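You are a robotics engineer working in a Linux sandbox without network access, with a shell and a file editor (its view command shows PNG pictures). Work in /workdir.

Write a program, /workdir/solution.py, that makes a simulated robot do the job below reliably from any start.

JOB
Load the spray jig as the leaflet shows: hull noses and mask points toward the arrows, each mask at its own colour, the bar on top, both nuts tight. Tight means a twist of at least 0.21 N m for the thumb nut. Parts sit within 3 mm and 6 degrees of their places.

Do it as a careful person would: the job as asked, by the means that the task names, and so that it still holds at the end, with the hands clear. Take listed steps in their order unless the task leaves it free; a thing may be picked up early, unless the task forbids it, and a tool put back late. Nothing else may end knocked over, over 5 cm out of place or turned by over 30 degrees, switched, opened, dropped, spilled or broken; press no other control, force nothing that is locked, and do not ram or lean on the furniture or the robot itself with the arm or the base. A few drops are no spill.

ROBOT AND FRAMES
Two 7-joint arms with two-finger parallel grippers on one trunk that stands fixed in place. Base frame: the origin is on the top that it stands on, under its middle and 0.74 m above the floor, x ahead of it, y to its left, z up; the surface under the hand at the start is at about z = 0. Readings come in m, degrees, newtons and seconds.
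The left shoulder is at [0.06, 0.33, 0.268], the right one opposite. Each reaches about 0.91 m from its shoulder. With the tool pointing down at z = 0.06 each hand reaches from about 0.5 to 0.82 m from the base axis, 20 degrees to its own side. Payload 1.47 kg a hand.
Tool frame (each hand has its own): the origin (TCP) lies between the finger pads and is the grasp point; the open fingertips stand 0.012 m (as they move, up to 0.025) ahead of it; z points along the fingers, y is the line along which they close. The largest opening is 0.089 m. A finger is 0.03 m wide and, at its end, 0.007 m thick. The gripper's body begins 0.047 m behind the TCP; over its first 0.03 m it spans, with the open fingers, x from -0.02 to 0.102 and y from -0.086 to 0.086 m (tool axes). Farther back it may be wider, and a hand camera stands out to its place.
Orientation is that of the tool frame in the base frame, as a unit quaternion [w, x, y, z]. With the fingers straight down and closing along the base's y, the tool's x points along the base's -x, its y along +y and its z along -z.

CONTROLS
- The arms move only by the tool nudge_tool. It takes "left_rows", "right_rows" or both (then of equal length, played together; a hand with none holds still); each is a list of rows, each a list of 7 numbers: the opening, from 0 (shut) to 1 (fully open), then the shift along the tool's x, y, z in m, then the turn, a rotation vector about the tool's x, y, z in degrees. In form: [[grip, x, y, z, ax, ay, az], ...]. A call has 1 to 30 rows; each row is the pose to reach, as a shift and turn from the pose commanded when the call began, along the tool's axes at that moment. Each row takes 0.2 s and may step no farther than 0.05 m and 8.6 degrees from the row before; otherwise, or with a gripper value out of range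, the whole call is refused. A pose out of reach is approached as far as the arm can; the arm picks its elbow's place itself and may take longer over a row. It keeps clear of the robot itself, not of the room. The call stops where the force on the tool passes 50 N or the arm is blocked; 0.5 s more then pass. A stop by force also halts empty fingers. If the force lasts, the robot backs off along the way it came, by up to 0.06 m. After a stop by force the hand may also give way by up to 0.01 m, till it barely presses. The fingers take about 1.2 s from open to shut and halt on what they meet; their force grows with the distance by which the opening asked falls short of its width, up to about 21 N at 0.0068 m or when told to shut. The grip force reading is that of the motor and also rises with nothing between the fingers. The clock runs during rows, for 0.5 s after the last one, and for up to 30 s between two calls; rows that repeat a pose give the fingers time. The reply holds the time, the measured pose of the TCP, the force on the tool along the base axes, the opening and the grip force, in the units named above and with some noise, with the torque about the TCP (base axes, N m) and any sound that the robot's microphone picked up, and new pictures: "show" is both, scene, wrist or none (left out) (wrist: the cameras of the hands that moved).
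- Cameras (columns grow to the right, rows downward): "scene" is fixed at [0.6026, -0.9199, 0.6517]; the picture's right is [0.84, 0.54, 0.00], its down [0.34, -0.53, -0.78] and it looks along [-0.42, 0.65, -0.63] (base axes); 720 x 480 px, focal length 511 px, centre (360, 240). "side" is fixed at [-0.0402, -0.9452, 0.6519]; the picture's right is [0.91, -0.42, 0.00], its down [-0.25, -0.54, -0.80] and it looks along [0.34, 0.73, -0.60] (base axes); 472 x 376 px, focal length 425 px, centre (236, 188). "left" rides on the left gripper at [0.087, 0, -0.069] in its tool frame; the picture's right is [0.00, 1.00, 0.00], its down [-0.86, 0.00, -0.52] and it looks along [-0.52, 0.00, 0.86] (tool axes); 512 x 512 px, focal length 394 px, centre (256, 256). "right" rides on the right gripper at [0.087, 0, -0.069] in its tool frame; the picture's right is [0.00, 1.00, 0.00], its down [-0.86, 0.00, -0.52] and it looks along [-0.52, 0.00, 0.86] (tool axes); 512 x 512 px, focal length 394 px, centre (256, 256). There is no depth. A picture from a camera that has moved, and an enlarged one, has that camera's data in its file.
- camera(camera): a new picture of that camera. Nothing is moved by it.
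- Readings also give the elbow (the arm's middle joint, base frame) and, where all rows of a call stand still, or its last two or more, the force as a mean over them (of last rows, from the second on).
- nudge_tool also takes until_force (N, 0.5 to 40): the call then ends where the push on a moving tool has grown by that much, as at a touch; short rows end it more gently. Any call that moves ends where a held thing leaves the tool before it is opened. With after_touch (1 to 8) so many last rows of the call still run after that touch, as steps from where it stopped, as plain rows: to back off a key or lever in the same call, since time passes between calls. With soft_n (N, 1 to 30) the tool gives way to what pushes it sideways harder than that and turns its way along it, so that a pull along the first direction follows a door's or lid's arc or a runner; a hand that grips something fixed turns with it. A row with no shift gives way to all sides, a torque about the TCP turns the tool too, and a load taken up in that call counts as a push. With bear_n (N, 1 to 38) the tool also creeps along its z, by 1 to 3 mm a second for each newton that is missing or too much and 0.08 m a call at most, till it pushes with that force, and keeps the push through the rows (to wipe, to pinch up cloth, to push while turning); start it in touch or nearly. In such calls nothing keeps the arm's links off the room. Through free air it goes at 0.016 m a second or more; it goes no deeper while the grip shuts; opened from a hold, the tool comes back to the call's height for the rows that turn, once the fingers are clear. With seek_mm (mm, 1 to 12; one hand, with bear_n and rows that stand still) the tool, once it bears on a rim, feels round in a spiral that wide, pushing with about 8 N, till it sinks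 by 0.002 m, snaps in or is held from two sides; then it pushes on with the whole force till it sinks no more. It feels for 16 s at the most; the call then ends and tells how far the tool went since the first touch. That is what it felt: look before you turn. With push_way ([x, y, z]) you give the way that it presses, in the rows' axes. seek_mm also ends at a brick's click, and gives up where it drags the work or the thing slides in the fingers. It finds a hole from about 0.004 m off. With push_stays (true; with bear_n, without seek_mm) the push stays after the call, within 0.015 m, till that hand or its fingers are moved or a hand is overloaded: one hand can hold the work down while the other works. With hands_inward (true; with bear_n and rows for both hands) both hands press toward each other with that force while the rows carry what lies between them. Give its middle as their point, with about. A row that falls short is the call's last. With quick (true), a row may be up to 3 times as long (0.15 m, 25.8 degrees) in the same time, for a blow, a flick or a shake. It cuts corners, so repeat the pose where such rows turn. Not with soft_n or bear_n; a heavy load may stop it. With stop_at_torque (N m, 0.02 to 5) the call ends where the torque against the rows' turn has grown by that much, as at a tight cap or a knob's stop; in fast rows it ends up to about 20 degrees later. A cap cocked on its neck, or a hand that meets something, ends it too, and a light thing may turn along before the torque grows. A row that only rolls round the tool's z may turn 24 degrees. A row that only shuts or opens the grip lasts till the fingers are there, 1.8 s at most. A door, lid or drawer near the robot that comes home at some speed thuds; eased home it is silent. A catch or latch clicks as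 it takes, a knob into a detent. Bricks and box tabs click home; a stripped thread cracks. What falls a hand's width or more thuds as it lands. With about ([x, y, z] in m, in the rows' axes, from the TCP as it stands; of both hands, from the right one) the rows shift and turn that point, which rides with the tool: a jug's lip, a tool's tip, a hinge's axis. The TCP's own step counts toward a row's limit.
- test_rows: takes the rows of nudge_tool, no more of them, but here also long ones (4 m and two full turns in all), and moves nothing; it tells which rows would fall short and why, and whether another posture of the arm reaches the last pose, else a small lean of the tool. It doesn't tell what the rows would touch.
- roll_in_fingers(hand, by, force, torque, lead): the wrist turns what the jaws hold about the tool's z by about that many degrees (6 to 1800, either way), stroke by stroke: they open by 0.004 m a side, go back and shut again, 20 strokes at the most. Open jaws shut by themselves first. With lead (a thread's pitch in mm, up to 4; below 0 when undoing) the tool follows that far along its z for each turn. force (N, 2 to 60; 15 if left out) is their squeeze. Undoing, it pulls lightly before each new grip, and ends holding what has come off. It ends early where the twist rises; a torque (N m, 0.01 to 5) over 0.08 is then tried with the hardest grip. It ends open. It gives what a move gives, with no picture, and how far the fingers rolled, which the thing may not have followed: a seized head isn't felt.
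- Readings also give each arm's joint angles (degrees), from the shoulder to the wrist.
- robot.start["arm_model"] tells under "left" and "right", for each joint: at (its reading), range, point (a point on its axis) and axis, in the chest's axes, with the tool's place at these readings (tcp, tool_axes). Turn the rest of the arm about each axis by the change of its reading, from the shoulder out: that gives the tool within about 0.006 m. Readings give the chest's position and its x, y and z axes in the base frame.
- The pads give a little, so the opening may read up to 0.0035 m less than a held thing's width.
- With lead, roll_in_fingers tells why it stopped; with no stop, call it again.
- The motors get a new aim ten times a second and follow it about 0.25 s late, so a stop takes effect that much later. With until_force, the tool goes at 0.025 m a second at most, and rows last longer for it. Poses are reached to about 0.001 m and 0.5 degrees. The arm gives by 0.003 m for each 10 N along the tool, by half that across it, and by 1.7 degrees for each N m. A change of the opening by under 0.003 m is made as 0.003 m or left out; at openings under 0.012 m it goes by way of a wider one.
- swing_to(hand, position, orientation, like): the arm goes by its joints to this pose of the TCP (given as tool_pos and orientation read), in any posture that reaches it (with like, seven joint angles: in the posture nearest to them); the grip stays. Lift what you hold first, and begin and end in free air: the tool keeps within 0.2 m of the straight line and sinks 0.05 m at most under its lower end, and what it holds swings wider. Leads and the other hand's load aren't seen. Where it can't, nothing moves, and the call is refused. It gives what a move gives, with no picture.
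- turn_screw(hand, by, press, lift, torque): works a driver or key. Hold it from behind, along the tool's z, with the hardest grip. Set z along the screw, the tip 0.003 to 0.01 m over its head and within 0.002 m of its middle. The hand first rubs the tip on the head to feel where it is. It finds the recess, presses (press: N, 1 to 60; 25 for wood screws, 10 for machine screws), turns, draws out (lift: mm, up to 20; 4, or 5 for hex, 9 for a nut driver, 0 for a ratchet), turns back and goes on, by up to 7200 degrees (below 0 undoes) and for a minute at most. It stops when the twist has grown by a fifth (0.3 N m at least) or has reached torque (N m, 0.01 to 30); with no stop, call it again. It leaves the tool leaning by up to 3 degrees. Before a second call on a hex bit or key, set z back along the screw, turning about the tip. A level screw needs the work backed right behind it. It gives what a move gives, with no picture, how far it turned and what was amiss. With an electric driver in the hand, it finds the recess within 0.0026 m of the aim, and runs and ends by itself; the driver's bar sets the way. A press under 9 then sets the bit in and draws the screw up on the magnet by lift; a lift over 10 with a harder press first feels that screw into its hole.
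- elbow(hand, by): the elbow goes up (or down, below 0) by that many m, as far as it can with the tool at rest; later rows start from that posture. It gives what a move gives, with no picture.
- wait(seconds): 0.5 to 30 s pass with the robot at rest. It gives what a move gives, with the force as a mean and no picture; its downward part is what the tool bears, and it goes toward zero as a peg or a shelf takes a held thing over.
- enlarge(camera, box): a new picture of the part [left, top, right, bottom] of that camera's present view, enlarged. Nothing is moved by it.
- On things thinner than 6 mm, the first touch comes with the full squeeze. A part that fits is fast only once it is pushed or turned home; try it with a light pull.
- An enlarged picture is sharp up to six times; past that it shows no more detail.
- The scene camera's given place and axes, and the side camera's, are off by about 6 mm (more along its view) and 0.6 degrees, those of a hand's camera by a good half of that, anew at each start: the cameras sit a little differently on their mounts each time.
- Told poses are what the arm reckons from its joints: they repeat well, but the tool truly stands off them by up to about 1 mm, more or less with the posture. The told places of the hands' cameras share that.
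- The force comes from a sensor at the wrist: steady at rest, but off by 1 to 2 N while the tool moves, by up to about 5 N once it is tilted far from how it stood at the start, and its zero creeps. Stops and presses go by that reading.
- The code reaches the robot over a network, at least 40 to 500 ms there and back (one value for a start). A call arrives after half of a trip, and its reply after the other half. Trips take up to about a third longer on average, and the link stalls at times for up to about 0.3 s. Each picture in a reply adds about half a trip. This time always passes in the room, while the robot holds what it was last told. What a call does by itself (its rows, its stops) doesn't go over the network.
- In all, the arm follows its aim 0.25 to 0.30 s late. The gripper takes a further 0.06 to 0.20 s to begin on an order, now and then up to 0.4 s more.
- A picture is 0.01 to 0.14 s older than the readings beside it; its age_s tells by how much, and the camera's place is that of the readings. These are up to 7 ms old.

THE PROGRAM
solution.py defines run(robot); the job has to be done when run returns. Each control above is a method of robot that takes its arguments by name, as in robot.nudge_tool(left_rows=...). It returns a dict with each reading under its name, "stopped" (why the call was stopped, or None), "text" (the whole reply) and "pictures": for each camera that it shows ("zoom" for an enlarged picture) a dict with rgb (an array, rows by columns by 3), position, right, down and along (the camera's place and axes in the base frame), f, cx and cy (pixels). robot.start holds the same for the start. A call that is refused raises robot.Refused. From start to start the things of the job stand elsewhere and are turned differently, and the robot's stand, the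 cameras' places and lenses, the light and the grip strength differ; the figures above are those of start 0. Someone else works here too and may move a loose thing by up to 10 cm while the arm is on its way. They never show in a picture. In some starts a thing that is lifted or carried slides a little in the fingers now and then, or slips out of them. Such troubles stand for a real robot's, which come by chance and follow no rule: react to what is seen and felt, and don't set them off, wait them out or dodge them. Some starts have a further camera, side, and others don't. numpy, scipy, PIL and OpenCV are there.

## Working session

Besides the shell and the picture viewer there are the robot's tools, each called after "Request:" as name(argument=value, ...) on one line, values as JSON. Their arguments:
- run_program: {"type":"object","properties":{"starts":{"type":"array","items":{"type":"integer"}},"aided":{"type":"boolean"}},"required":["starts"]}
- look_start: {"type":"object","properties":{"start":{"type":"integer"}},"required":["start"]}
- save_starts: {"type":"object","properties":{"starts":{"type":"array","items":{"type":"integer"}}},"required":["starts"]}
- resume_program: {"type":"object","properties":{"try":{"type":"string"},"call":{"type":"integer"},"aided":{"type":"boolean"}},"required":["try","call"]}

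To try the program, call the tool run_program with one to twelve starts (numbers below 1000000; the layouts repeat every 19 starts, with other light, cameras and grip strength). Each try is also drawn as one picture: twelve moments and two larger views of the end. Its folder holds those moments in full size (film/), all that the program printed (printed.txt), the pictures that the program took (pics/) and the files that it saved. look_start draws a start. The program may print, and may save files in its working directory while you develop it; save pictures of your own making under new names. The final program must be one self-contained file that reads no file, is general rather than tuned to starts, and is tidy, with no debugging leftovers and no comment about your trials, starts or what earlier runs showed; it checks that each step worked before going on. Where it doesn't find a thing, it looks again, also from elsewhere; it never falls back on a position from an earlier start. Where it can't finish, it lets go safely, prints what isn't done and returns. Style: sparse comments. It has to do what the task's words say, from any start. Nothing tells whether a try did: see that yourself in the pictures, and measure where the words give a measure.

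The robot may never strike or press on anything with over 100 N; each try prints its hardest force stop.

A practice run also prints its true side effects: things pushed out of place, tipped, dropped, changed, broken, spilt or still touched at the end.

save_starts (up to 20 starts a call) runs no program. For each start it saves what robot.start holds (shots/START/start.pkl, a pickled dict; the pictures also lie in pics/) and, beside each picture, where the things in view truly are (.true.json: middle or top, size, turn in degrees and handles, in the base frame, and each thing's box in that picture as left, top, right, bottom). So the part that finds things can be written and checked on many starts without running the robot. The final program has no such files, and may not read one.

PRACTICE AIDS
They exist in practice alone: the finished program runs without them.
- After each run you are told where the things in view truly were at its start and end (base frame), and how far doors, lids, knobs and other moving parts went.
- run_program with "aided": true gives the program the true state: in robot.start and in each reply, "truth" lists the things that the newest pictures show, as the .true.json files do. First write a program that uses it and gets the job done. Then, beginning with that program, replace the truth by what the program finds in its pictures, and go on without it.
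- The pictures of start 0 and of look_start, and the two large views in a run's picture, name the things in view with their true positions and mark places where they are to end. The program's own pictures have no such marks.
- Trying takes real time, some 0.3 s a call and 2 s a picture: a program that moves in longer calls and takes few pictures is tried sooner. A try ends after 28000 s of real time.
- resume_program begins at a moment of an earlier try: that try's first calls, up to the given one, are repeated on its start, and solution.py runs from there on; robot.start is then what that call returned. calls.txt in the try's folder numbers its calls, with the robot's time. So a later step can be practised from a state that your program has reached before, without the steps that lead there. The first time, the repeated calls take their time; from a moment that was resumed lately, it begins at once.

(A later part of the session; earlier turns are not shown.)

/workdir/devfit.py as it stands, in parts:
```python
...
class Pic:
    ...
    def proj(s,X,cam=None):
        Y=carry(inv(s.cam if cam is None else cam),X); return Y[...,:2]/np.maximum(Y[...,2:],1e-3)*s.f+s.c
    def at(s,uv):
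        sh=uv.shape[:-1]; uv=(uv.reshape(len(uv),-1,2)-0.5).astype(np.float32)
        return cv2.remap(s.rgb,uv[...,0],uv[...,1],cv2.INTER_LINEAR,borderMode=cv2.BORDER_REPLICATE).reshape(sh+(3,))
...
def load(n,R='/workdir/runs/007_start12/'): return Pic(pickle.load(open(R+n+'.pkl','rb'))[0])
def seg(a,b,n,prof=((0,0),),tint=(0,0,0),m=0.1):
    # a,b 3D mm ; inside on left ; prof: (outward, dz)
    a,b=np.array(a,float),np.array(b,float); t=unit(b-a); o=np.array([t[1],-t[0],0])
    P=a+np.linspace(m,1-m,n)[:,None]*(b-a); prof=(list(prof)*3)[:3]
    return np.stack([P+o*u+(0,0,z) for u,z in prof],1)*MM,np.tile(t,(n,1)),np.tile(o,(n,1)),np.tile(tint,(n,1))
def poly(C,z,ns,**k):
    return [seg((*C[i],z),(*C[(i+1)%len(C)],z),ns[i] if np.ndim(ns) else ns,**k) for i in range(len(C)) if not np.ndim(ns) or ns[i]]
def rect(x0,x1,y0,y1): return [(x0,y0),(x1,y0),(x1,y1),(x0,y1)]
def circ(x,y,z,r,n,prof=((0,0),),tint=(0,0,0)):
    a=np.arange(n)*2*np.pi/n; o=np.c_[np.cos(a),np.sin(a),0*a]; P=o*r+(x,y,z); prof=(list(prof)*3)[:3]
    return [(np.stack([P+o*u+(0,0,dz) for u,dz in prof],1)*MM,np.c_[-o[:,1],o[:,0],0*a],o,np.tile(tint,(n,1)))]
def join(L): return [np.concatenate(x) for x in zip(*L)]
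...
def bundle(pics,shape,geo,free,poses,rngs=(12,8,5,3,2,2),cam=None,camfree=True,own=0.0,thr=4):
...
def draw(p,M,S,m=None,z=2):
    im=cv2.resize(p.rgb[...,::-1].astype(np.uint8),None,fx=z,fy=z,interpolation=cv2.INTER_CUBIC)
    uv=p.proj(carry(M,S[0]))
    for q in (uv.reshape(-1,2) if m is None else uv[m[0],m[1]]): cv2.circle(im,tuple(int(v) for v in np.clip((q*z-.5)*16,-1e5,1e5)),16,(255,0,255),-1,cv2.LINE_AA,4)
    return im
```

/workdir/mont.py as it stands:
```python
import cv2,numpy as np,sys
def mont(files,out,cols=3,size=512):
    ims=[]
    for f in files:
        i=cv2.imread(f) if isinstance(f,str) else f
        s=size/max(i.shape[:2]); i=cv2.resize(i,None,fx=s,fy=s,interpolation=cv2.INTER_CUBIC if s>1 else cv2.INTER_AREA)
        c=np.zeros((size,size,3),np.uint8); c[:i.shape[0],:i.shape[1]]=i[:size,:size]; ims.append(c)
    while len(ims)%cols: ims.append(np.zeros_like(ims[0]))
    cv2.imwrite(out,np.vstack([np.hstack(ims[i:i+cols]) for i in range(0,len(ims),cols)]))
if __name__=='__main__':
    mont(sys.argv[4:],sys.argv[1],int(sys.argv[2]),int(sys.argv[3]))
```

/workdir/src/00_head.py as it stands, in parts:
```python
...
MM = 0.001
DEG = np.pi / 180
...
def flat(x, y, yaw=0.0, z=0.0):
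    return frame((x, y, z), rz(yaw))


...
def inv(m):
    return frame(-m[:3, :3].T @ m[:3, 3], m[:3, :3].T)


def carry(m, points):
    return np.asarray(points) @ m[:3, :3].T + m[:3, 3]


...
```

View /workdir/v/a.png

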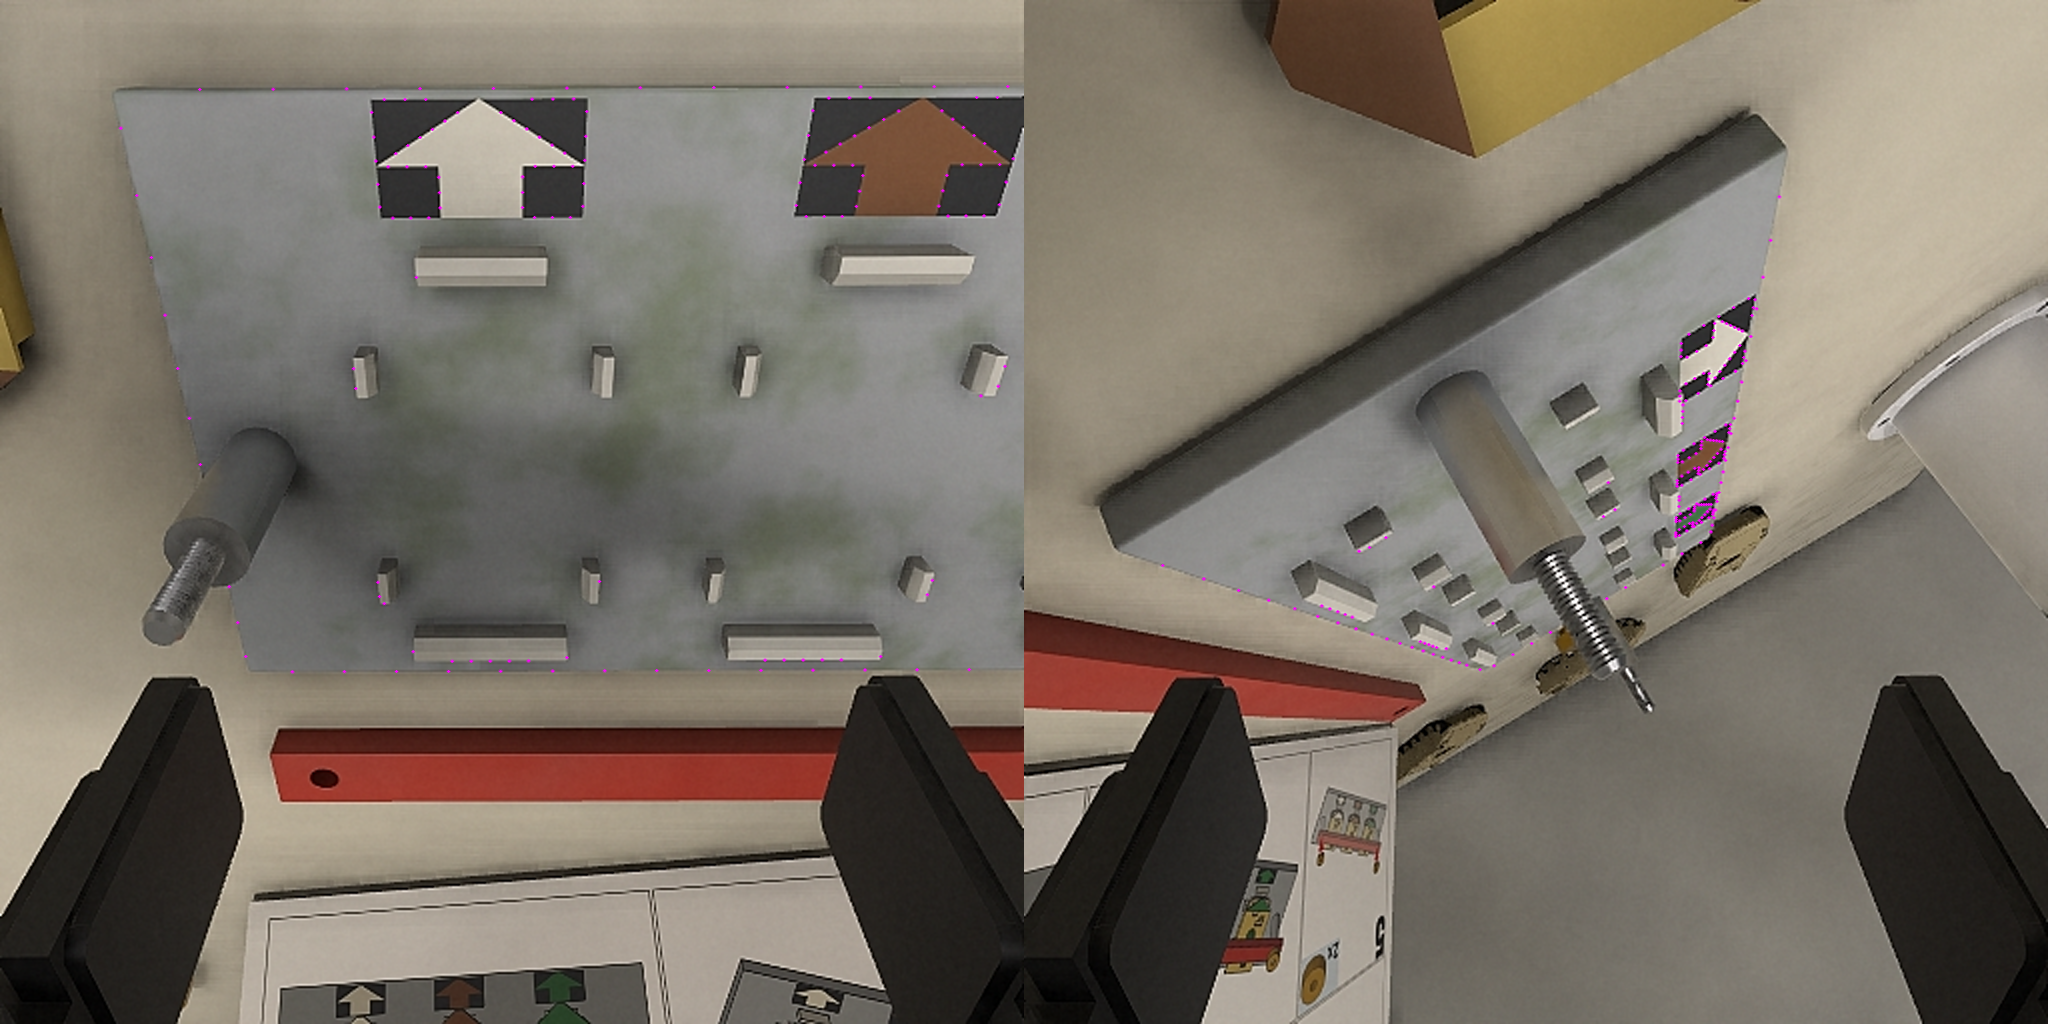

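```bash
cd /workdir && cat > t2.py <<'E'
from devfit import *
G0=dict(Lf=79,Lr=77,W=164,z=12,a0=55,a1=78,aw=22,sh=65.2,sw=9,hw=22,tip=78,
  f1=49,fw=14,fh=10,r1=-65.5,rw=22,rh=8.5,p1=21,p2=-40,pl=5,po=30,ph=8)
def jig(Lf,Lr,W,z,a0,a1,aw,sh,sw,hw,tip,f1,fw,fh,r1,rw,rh,p1,p2,pl,po,ph):
    S=poly(rect(-Lr,Lf,-W,W),z,(12,20,12,20),tint=(-1,0,1.1),m=.04,prof=((0,0),(1,-1.5),(1,-z)))
    for y in (-90,0,90):
        S+=poly(rect(a0,a1,y-aw,y+aw),z,(5,0,5,0),tint=(-1,-1,-1))
        S+=[seg((a1,y-aw,z),(a1,y-8,z),3,tint=(-1,-1,-1),m=.2),seg((a1,y+8,z),(a1,y+aw,z),3,tint=(-1,-1,-1),m=.2)]
        S+=[seg((a0,y+aw,z),(a0,y+sw,z),3,tint=(-1,-1,-1),m=.2),seg((a0,y-sw,z),(a0,y-aw,z),3,tint=(-1,-1,-1),m=.2)]
        S+=poly([(a0,y-sw),(sh,y-sw),(sh,y-hw),(tip,y),(sh,y+hw),(sh,y+sw),(a0,y+sw)],z,(3,3,6,6,3,3,0),tint=(1,1,.5),m=.2)
        k=dict(tint=(1,1,1),m=.3)
        S+=poly(rect(f1-2.5,f1,y-fw,y+fw),z+fh,(1,4,1,0),**k)+poly(rect(r1,r1+2.5,y-rw,y+rw),z+rh,(1,0,1,5),**k)
        for p in (p1,p2):
            S+=poly(rect(p-pl,p+pl,y+po-2,y+po),z+ph,(0,1,2,1),**k)+poly(rect(p-pl,p+pl,y-po,y-po+2),z+ph,(2,1,0,1),**k)
    return join(S)
if __name__=='__main__':
    pics=[load(f'J{i}') for i in range(18)]
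    x=np.r_[-3e-3,-4e-3,-.3e-3,-.004,0,.002,.3115,.1797,np.pi+.002]
    free=[k for k in G0 if k not in 'a0'.split()]
    x,g,ms=bundle(pics,jig,G0,free,x[6:9],rngs=(5,3,2),cam=x[:6],thr=4)
    x,g,ms=bundle(pics,jig,g,free,x[6:9],rngs=(3,2,2),cam=x[:6],own=1.0,thr=4)
    o=x[9+len(free):].reshape(-1,6); print(np.c_[o[:,:3]/MM,o[:,3:]/DEG][-4:])
    pickle.dump((x,g,[p.cam for p in pics]),open('v/cal12.pkl','wb'))
    cv2.imwrite('v/a.png',np.hstack([draw(pics[i],flat(*x[6:9]),jig(**g),ms[i]) for i in (9,16)]))
E
time python3 t2.py
cat > t3.py <<'E'
from devfit import *
x,g,C=pickle.load(open('v/cal12.pkl','rb')); M=flat(*x[6:9])
out=[]
for n,i in (('J16z',16),('J17z',17),('J9',9),('J5',5),('J1',1),('J13',13),('J11',11),('J3',3)):
    p=load(n); p.cam=C[i]
    im=cv2.resize(p.rgb[...,::-1].astype(np.uint8),None,fx=4,fy=4,interpolation=cv2.INTER_CUBIC)
    best=None
    for sy in (-150,150):
        for z,r in ((g['z'],9),(52,9),(82,4),(83,3)):
            S=join(circ(-4.5,sy,z,r,24)); uv=p.proj(carry(M,S[0][:,0]))
            for q in uv: cv2.circle(im,tuple(int(v) for v in np.clip((q*4-.5)*16,-1e5,1e5)),24,(255,0,255),-1,cv2.LINE_AA,4)
        c=p.proj(carry(M,np.array([-4.5,sy,55])*MM))
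        if best is None or np.linalg.norm(c-256)<np.linalg.norm(best-256): best=c
    h=1000 if 'z' in n else 360
    c=np.clip(best*4,h,2048-h).astype(int); out.append(im[c[1]-h:c[1]+h,c[0]-h:c[0]+h])
from mont import mont
mont(out,'v/b.png',4,500)
E
python3 t3.py
```

```text
5 3940 med 0.221
3 3925 med 0.199
2 3914 med 0.187
cam [-3.069 -2.894 -1.392] [-0.18   0.054  0.143] pose [311.648 179.656] 180.13442776256105
{'Lf': 78.68, 'Lr': 76.49, 'W': 163.64, 'z': 13.91, 'a1': 77.88, 'aw': 21.95, 'sh': 65.29, 'sw': 8.9, 'hw': 22.08, 'tip': 78.04, 'f1': 48.94, 'fw': 13.93, 'fh': 10.52, 'r1': -65.05, 'rw': 21.94, 'rh': 8.23, 'p1': 20.96, 'p2': -40.05, 'pl': 4.92, 'po': 29.97, 'ph': 7.39}
3 3931 med 0.09
2 3921 med 0.069
2 3924 med 0.069
cam [-2.881 -9.384  9.488] [-0.167  0.02   0.167] pose [311.843 179.819] 180.10514736579682
{'Lf': 78.68, 'Lr': 76.6, 'W': 163.69, 'z': 1.17, 'a1': 77.89, 'aw': 21.95, 'sh': 65.3, 'sw': 8.91, 'hw': 22.08, 'tip': 78.03, 'f1': 48.93, 'fw': 13.93, 'fh': 10.57, 'r1': -65.0, 'rw': 21.94, 'rh': 8.45, 'p1': 20.96, 'p2': -40.02, 'pl': 4.92, 'po': 29.95, 'ph': 7.51}
[[ 0.2   -0.058  0.234  0.023 -0.092 -0.034]
 [ 0.015 -0.068  0.115  0.025 -0.075 -0.046]
 [-5.964 -4.058 -7.154 -0.001 -0.016 -0.03 ]
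 [ 6.327 -3.481 -7.057 -0.005  0.015  0.012]]
real	0m33.258s
user	0m40.346s
sys	0m0.216s
```

View /workdir/v/b.png

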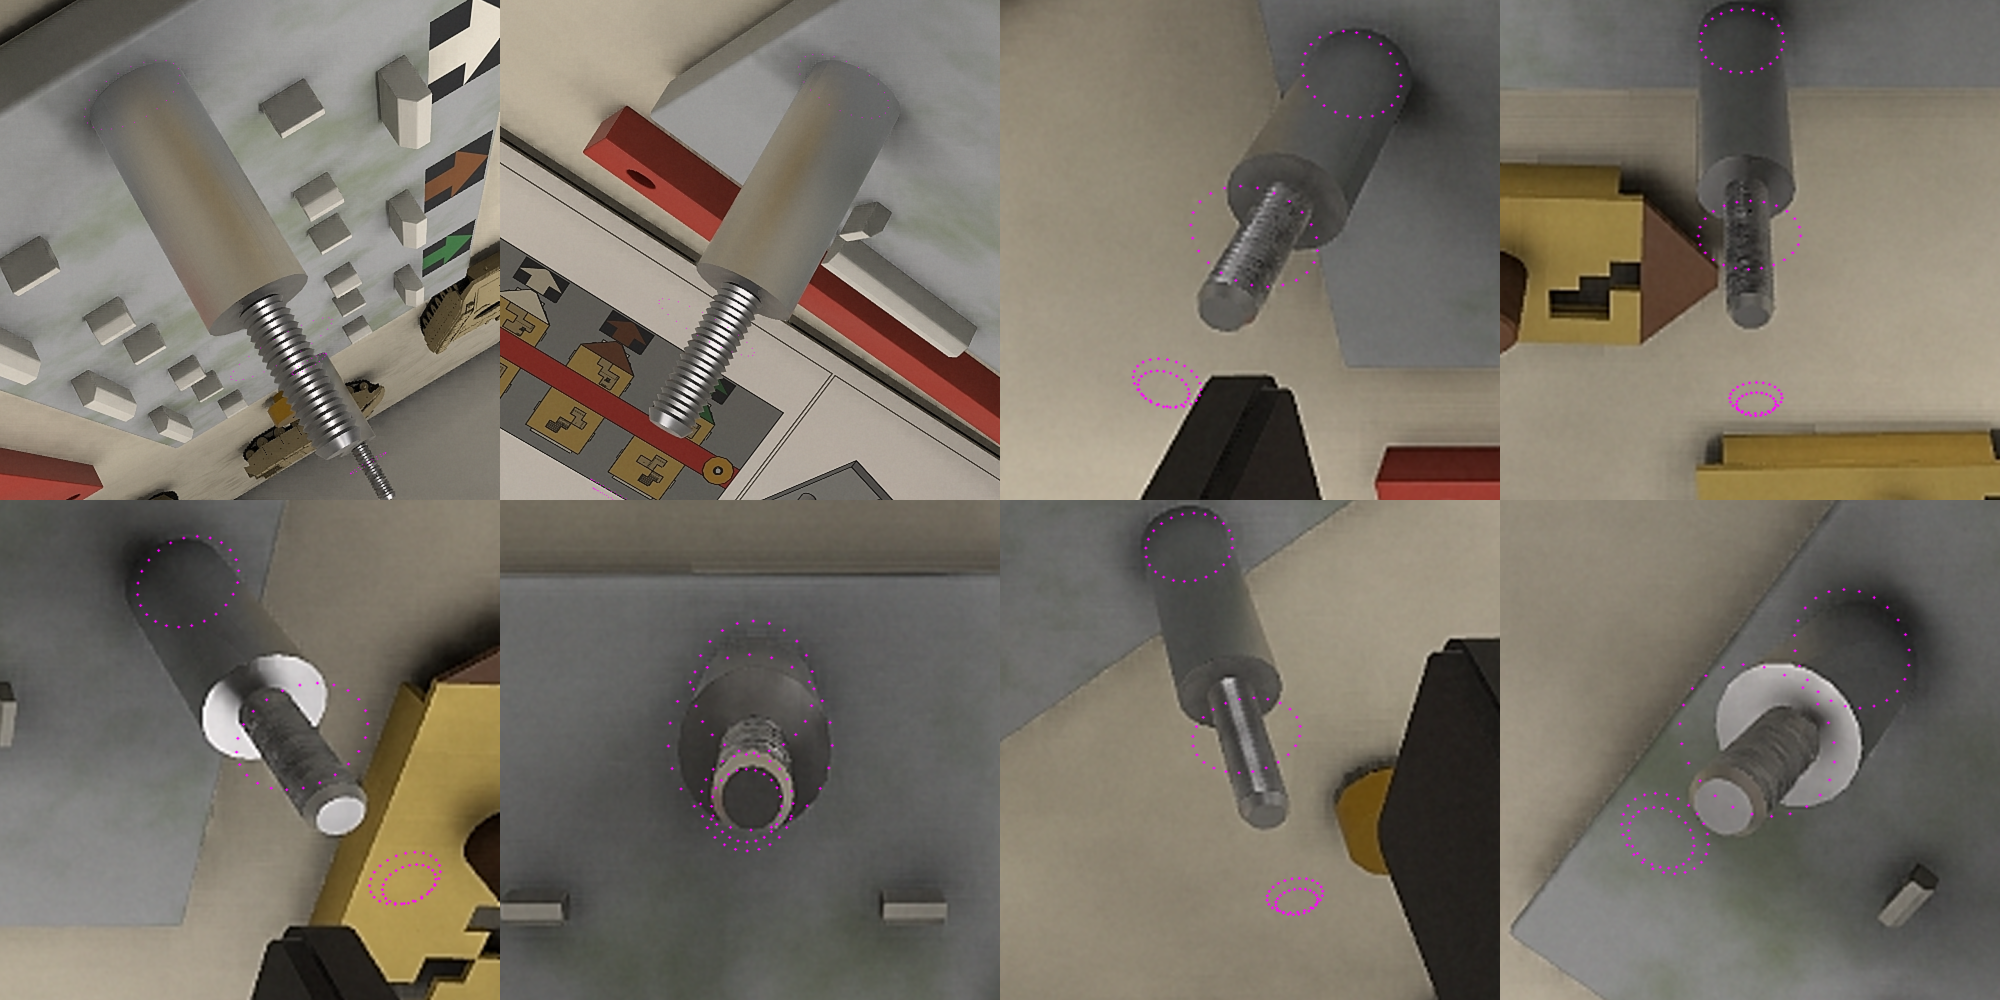

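```bash
cd /workdir && sed -i "s/if k not in 'a0'.split()/if k not in 'a0 z'.split()/; s/pics=\[load(f'J{i}') for i in range(18)\]/pics=[load(f'J{i}') for i in range(18)]/" t2.py && python3 t2.py | grep -v med && cat > t3.py <<'E'
from devfit import *
x,g,C=pickle.load(open('v/cal12.pkl','rb')); M=flat(*x[6:9])
pics=[]
for n,i in [('J16z',16),('J17z',17)]+[(f'J{i}',i) for i in range(16)]:
    p=load(n); p.told=C[i]; pics.append(p)
def post(sx,s1,s2,pr,pz,tz,tr):
    S=[]
    for y in (s1,s2): S+=circ(sx,y,pz,pr,24)+circ(sx,y,tz,tr,16)
    return join(S)
G=dict(sx=-4.5,s1=-150,s2=150,pr=9,pz=55,tz=83,tr=2.8)
x2,g2,ms=bundle(pics,post,G,list(G),x[6:9],rngs=(5,3,2,1.5),camfree=False)
M2=flat(*x2[6:9]); print('studs in jig',[carry(inv(M)@M2,np.array([g2['sx'],g2[k],0])*MM)/MM for k in ('s1','s2')])
out=[]
for i in (0,1,11,7,3,15,13,5):
    p=pics[i]; im=draw(p,M2,post(**g2),None,4)
    c=min((p.proj(carry(M,np.array([-4.5,sy,65])*MM)) for sy in (-150,150)),key=lambda c:np.linalg.norm(c-256))
    h=600 if i<2 else 250
    c=np.clip(c*4,h,2048-h).astype(int); out.append(im[c[1]-h:c[1]+h,c[0]-h:c[0]+h])
from mont import mont
mont(out,'v/b.png',4,500)
E
python3 t3.py
```

```text
cam [-2.978 -3.89   0.21 ] [-0.184  0.03   0.143] pose [311.63  179.657] 180.12689668262846
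{'Lf': 78.68, 'Lr': 76.52, 'W': 163.68, 'a1': 77.89, 'aw': 21.95, 'sh': 65.31, 'sw': 8.9, 'hw': 22.04, 'tip': 78.03, 'f1': 48.92, 'fw': 13.92, 'fh': 10.61, 'r1': -65.07, 'rw': 21.94, 'rh': 8.27, 'p1': 20.95, 'p2': -40.06, 'pl': 4.92, 'po': 29.97, 'ph': 7.43}
cam [-2.88  -3.808  0.23 ] [-0.166  0.016  0.173] pose [311.818 179.838] 180.09847205537713
{'Lf': 78.64, 'Lr': 76.54, 'W': 163.67, 'a1': 77.89, 'aw': 21.95, 'sh': 65.3, 'sw': 8.91, 'hw': 22.08, 'tip': 78.03, 'f1': 48.93, 'fw': 13.94, 'fh': 10.56, 'r1': -65.0, 'rw': 21.94, 'rh': 8.4, 'p1': 20.97, 'p2': -40.02, 'pl': 4.93, 'po': 29.95, 'ph': 7.48}
[[ 0.177 -0.051  0.256  0.015 -0.085 -0.032]
 [ 0.021 -0.039  0.123  0.022 -0.074 -0.045]
 [-0.657 -0.861 -1.202 -0.004 -0.017 -0.023]
 [ 1.323 -0.112 -0.878 -0.014  0.025  0.007]]
5 749 med 0.93
3 751 med 0.192
2 733 med 0.138
1.5 718 med 0.112
cam [-0.001 -0.     0.   ] [ 0. -0.  0.] pose [311.438 179.848] 180.09912187655027
{'sx': -4.5, 's1': -147.98, 's2': 147.98, 'pr': 8.95, 'pz': 54.37, 'tz': 83.72, 'tr': 1.8}
studs in jig [array([  -4.118, -147.996,    0.   ]), array([ -4.122, 147.974,   0.   ])]
```

View /workdir/v/b.png

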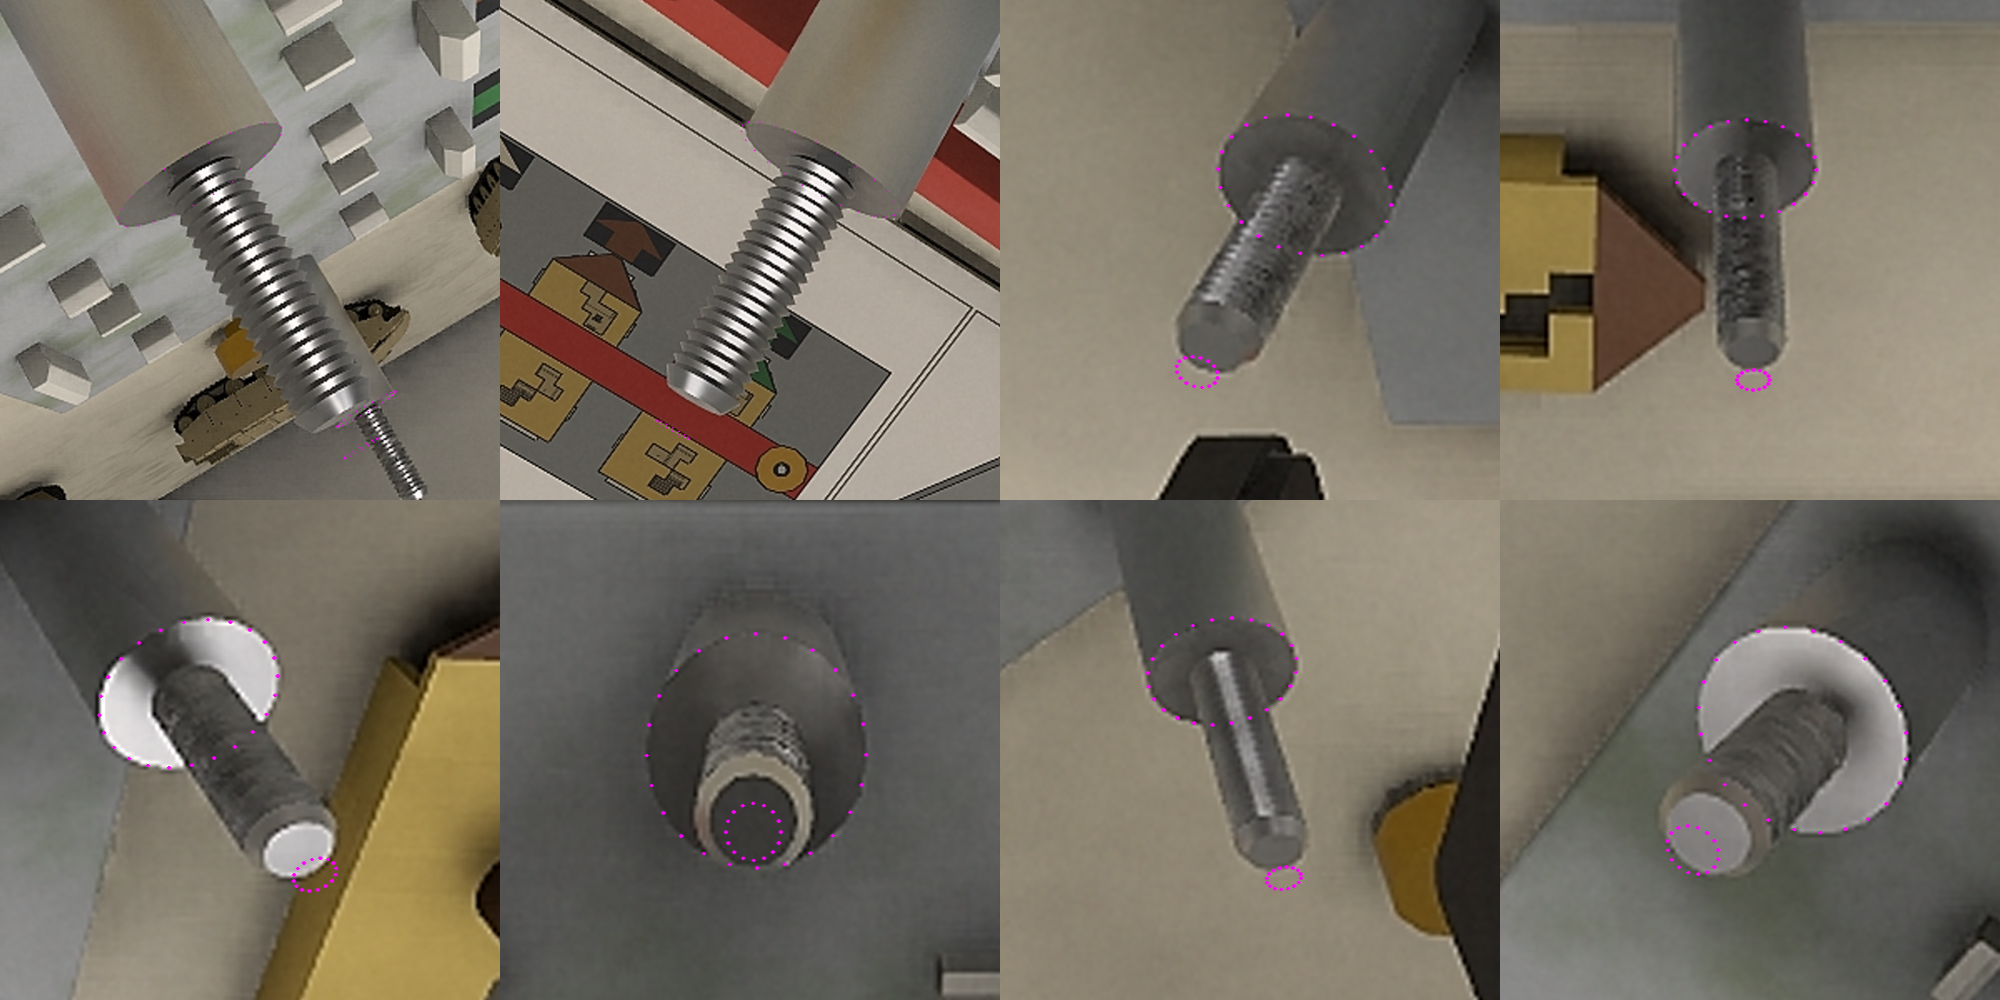

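```bash
cd /workdir && sed -i "s/W=164,z=12/W=164,z=14.2/" t2.py && python3 t2.py | grep -v med && cat > t4.py <<'E'
from devfit import *
from mont import mont
x,g,C=pickle.load(open('v/cal12.pkl','rb')); cam=x[:6]
Y=(1,1,-2.2)
def mask(x0,x1,w,z,tx,tw,tz,kr,kz,sx0,sx1,sw):
    S=[seg((x0,w,z),(x0,-w,z),8,tint=Y,prof=((0,0),(0,-2))),seg((x1,-w,z),(x1,w,z),8,tint=Y)]
    S+=[seg((sx0,-w,z),(sx1,-w,z),12,tint=Y,prof=((0,0),(sw-w,-2),(sw-w,-z))),seg((sx1,w,z),(sx0,w,z),12,tint=Y,prof=((0,0),(sw-w,-2),(sw-w,-z)))]
    S+=[seg((x1,-w,tz),(tx,-tw,tz),6),seg((tx,tw,tz),(x1,w,tz),6),seg((tx,-tw,tz),(tx,tw,tz),2,m=.3)]
    S+=circ(0,0,kz,kr,24,tint=(-1,-1,2.2),prof=((0,0),(0,z-kz)))
    return join(S)
G=dict(x0=-58,x1=35,w=27,z=13,tx=58,tw=3,tz=13,kr=9,kz=29,sx0=-48,sx1=30,sw=28.5)
out=[]
for names,pose in ((['Mw0','Mw1','Mw2','Mw3'],None),(['Mb0','Mb1'],None)):
    pics=[load(n) for n in names]
    t=[t for t in pickle.load(open('runs/007_start12/'+names[0]+'.pkl','rb'))[2] if ('white' if 'w' in names[0] else 'brown')+' spray' in t['name']][0]; print(t)
    x2,g2,ms=bundle(pics,mask,G,list(G) if len(names)>2 else ['tx','tw','tz','x0','x1','w','z'],[*t['centre'][:2],(t['yaw']-90)*DEG],rngs=(8,5,3,2,1.5),cam=cam,camfree=False,own=0.3)
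    G=g2
    out+=[draw(p,flat(*x2[6:9]),mask(**g2),m) for p,m in zip(pics,ms)][:2]
def bar(L,w,z,hx,hr):
    return join(poly(rect(-L,L,-w,w),z,(40,4,40,4),tint=(1,-1,-.3),prof=((0,0),(0,-z)),m=.1)+circ(hx,0,z,hr,24,tint=(-1,0,0))+circ(-hx,0,z,hr,24,tint=(-1,0,0)))
pics=[load(n) for n in ('B0','B1','B4','J4','J5','J9')]
G=dict(L=165,w=12,z=12,hx=148,hr=4.7)
x2,g2,ms=bundle(pics,bar,G,list(G),[.441,.18,np.pi/2],rngs=(8,5,3,2,1.5),cam=cam,camfree=False,own=0.3)
out+=[draw(p,flat(*x2[6:9]),bar(**g2),m) for p,m in zip(pics,ms)][:1]
def nut(r,hr,z=15):
    return join(circ(0,0,z,r,36,tint=(1,.3,-1.5),prof=((0,0),(0,-z)))+circ(0,0,z,hr,24,tint=(-1,-1,0)))
pics=[load('N2')]; G=dict(r=14.7,hr=4.3)
x2,g2,ms=bundle(pics,nut,G,list(G),[.575,-.058,0],rngs=(8,5,3,2,1.5),cam=cam,camfree=False)
out+=[draw(p,flat(*x2[6:9]),nut(**g2),m) for p,m in zip(pics,ms)][:1]
mont(out,'v/b.png',3,640)
E
python3 t4.py | grep -v " med "
```

```text
cam [-3.109 -2.759 -1.635] [-0.184  0.062  0.15 ] pose [311.651 179.654] 180.1307538412721
{'Lf': 78.68, 'Lr': 76.48, 'W': 163.64, 'a1': 77.88, 'aw': 21.95, 'sh': 65.3, 'sw': 8.9, 'hw': 22.06, 'tip': 78.04, 'f1': 48.97, 'fw': 13.93, 'fh': 10.46, 'r1': -65.05, 'rw': 21.94, 'rh': 8.19, 'p1': 20.97, 'p2': -40.04, 'pl': 4.92, 'po': 29.97, 'ph': 7.36}
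cam [-2.878 -2.623 -1.635] [-0.16   0.026  0.157] pose [311.838 179.811] 180.11809011689795
{'Lf': 78.65, 'Lr': 76.56, 'W': 163.65, 'a1': 77.89, 'aw': 21.95, 'sh': 65.3, 'sw': 8.91, 'hw': 22.08, 'tip': 78.03, 'f1': 48.93, 'fw': 13.94, 'fh': 10.57, 'r1': -65.0, 'rw': 21.94, 'rh': 8.42, 'p1': 20.96, 'p2': -40.02, 'pl': 4.93, 'po': 29.95, 'ph': 7.5}
[[ 0.19  -0.082  0.216  0.018 -0.093 -0.035]
 [ 0.016 -0.073  0.092  0.023 -0.076 -0.047]
 [ 0.259 -0.168 -0.064  0.004 -0.004 -0.015]
 [ 0.067  0.525  0.18  -0.018  0.034  0.011]]
{'name': 'white spray mask', 'centre': [0.365, -0.169, 0.015], 'size': [0.057, 0.116, 0.029], 'yaw': 91.0, 'tilt': 0, 'foot_top_z': [0.0, 0.029]}
cam [-2.878 -2.754 -1.635] [-0.16   0.026  0.157] pose [ 364.704 -169.525] 1.4836217883067304
{'x0': -58.19, 'x1': 38.04, 'w': 28.64, 'z': 10.5, 'tx': 58.16, 'tw': 3.1, 'tz': 10.38, 'kr': 9.01, 'kz': 27.52, 'sx0': -47.97, 'sx1': 30.08, 'sw': 28.65}
{'name': 'brown spray mask', 'centre': [0.255, -0.051, 0.015], 'size': [0.057, 0.116, 0.029], 'yaw': 87.0, 'tilt': 0, 'foot_top_z': [0.0, 0.029]}
cam [-2.878 -2.623 -1.635] [-0.16   0.026  0.157] pose [254.504 -51.342] -2.463315783168054
{'tx': 57.98, 'tw': 2.89, 'tz': 10.22, 'x0': -58.33, 'x1': 38.08, 'w': 28.57, 'z': 10.35}
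cam [-2.878 -2.623 -1.635] [-0.16   0.026  0.157] pose [439.783 179.95 ] 90.11138039839386
{'L': 164.98, 'w': 11.97, 'z': 11.21, 'hx': 148.06, 'hr': 4.86}
cam [-2.878 -2.623 -1.635] [-0.16   0.026  0.157] pose [574.328 -58.744] 17.428868911439054
{'r': 14.6, 'hr': 4.25}
```

View /workdir/v/b.png

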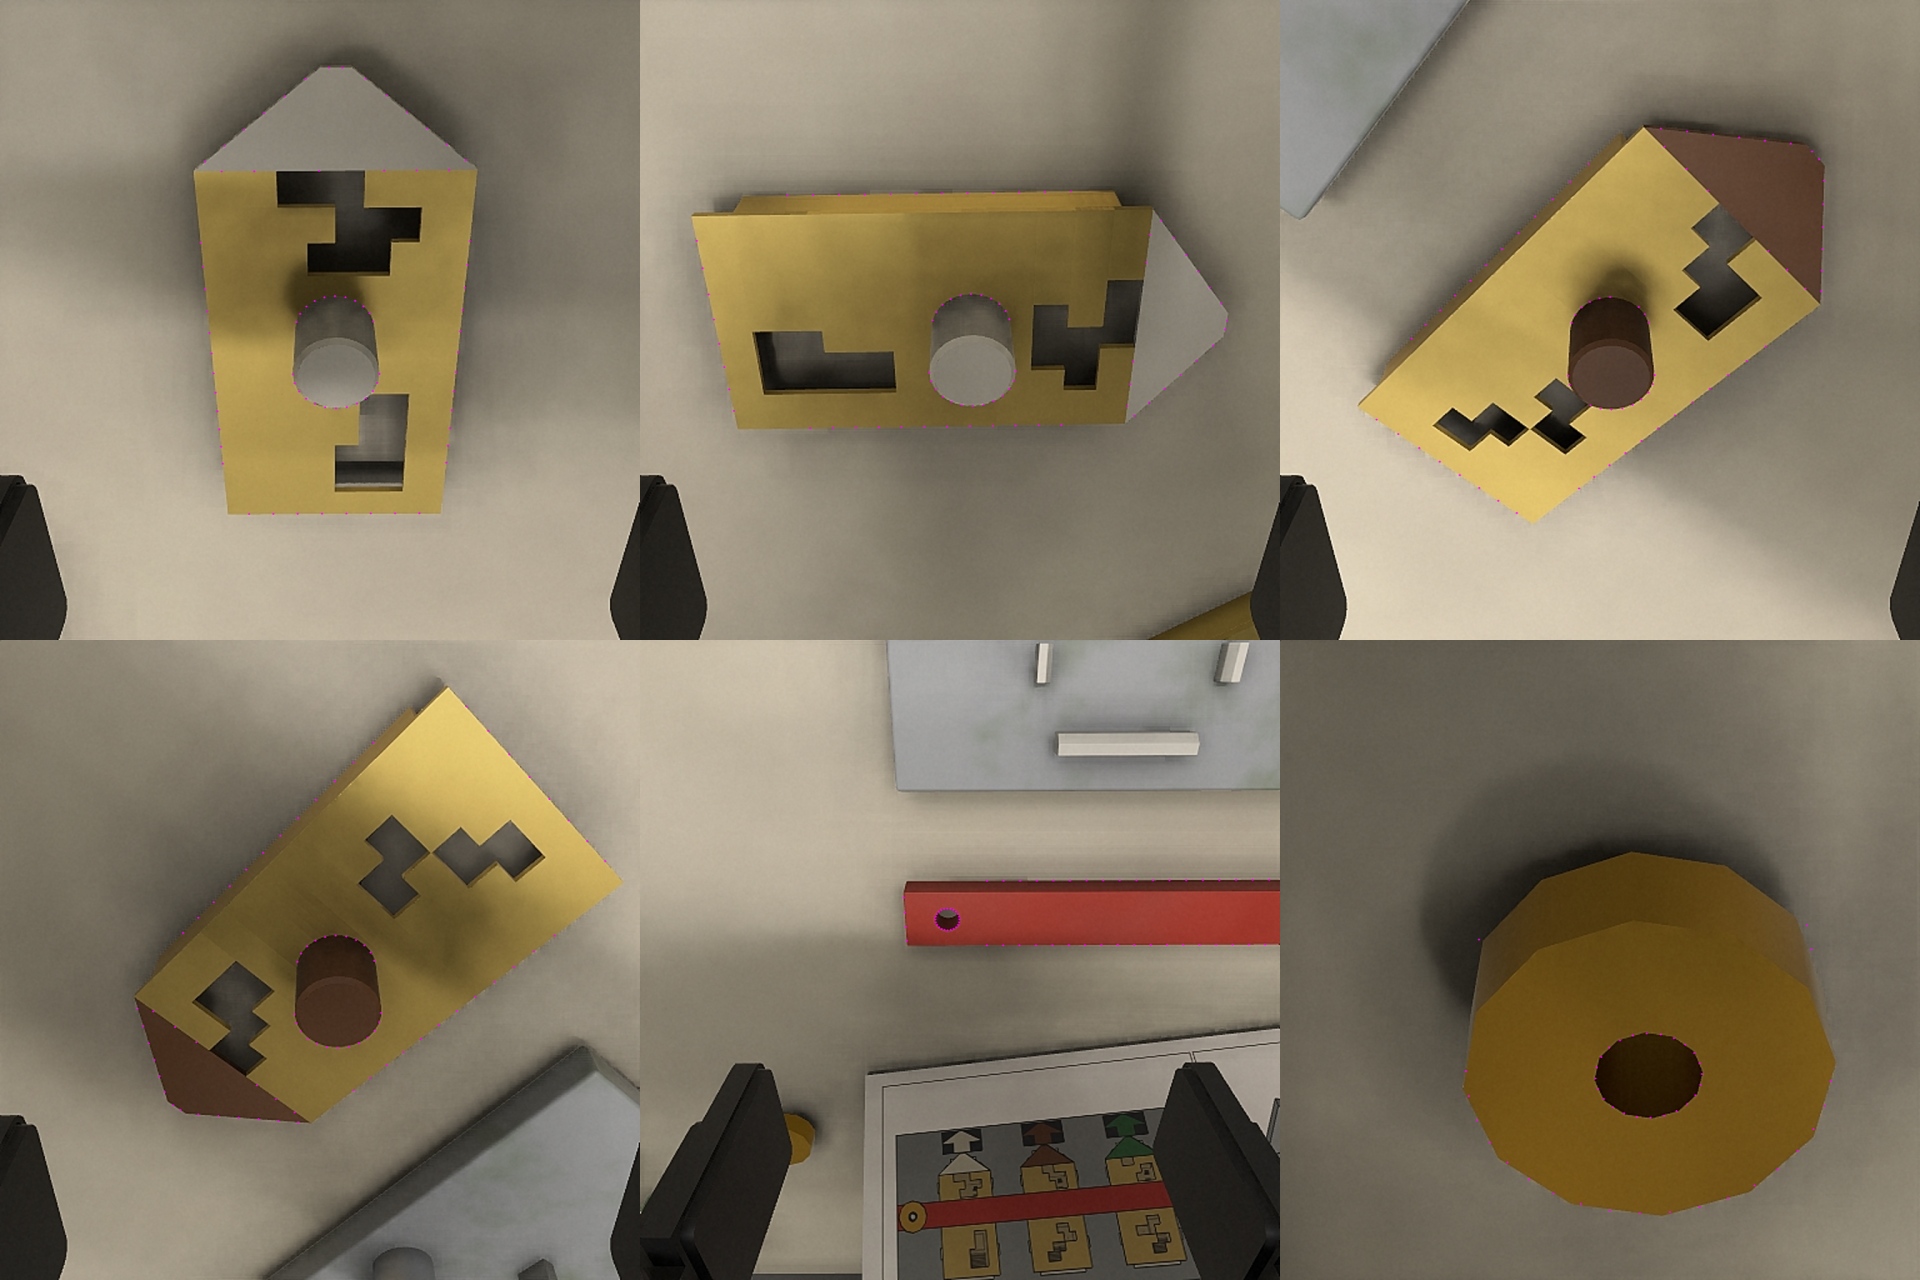

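```bash
cd /workdir && cat > t5.py <<'E'
from devfit import *
from mont import mont
T=(1,0,-1.2)
def hull(hr,hz,w,wz,nx,nz,tx,tz):
    S=circ(0,0,hz,hr,32,tint=(-1,-1,-1))
    S+=[seg((-50,-w,wz),(35,-w,wz),12,prof=((0,0),(0,7-wz))),seg((35,w,wz),(-50,w,wz),12,prof=((0,0),(0,7-wz)))]
    S+=[seg((nx,-15,nz),(nx,15,nz),6)]
    return join(S)
G=dict(hr=10.5,hz=21,w=24.5,wz=19,nx=47,nz=15,tx=-55,tz=19)
pics=[load(f'H{i}') for i in range(6)]+[load('Hs')]
t=[t for t in pickle.load(open('runs/007_start12/H0.pkl','rb'))[2] if 'cast' in t['name'] and t['centre'][0]>.45][0]; print(t)
yaw=(t['yaw']-90)*DEG
x,g,ms=bundle(pics,lambda **k:join(circ(0,0,k['hz'],k['hr'],32,tint=(-1,-1,-1))),G,[],[t['centre'][0]+.004*np.cos(yaw),t['centre'][1]+.004*np.sin(yaw),yaw],rngs=(20,12,8,5))
x[8]=yaw
x,g,ms=bundle(pics,hull,G,['hr','hz','w','wz','nx','nz'],x[6:9],rngs=(6,4,3,2),cam=x[:6],own=0.3)
M=flat(*x[6:9]); print('centre in hull',carry(inv(M),t['centre'])/MM)
out=[draw(p,M,hull(**g),m) for p,m in zip(pics,ms)]
def orth(p,z):
    X=np.stack(list(np.meshgrid(np.arange(65,-65,-.2),np.arange(40,-40,-.2),indexing='ij'))+[np.full((650,400),z)],-1)*MM
    im=np.clip(p.at(p.proj(carry(M,X)))*1.6,0,255)[...,::-1].astype(np.uint8).copy()
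    for k in range(25,650,50): im[k,::6]=(255,0,0)
    for k in range(0,400,50): im[::6,k]=(255,0,0)
    return im
p=pics[6]; X=np.stack([*np.meshgrid(np.arange(65,-65,-.1),np.arange(35,-10,-.1)),],-1); X=np.dstack([X[...,0],np.full(X.shape[:2],-24.7),X[...,1]])*MM
im=np.clip(p.at(p.proj(carry(M,X)))*1.8,0,255)[...,::-1].astype(np.uint8).copy(); im[50::50,::6]=(255,0,0); im[::6,50::100]=(255,0,0)
a=np.hstack([orth(pics[i],20) for i in (0,1,3,5)]); cv2.imwrite('v/b.png',np.vstack([a,np.hstack([im,np.zeros((450,300,3),np.uint8)])]))
E
python3 t5.py | grep -v " med "
```

```text
{'name': 'plain sand casting', 'centre': [0.483, 0.531, 0.011], 'size': [0.05, 0.104, 0.022], 'yaw': -51.0, 'tilt': 0, 'foot_top_z': [0.0, 0.022]}
cam [ 1.069 -3.555  4.792] [0.041 0.618 0.291] pose [479.498 529.206] -141.84531266876027
{}
cam [  1.919  -3.208 -10.339] [ 0.213  0.341 -0.012] pose [479.329 528.995] -141.11704728490966
{'hr': 11.5, 'hz': 22.32, 'w': 26.85, 'wz': 20.47, 'nx': 51.88, 'nz': 14.24}
centre in hull [-4.116  0.744 11.   ]
```

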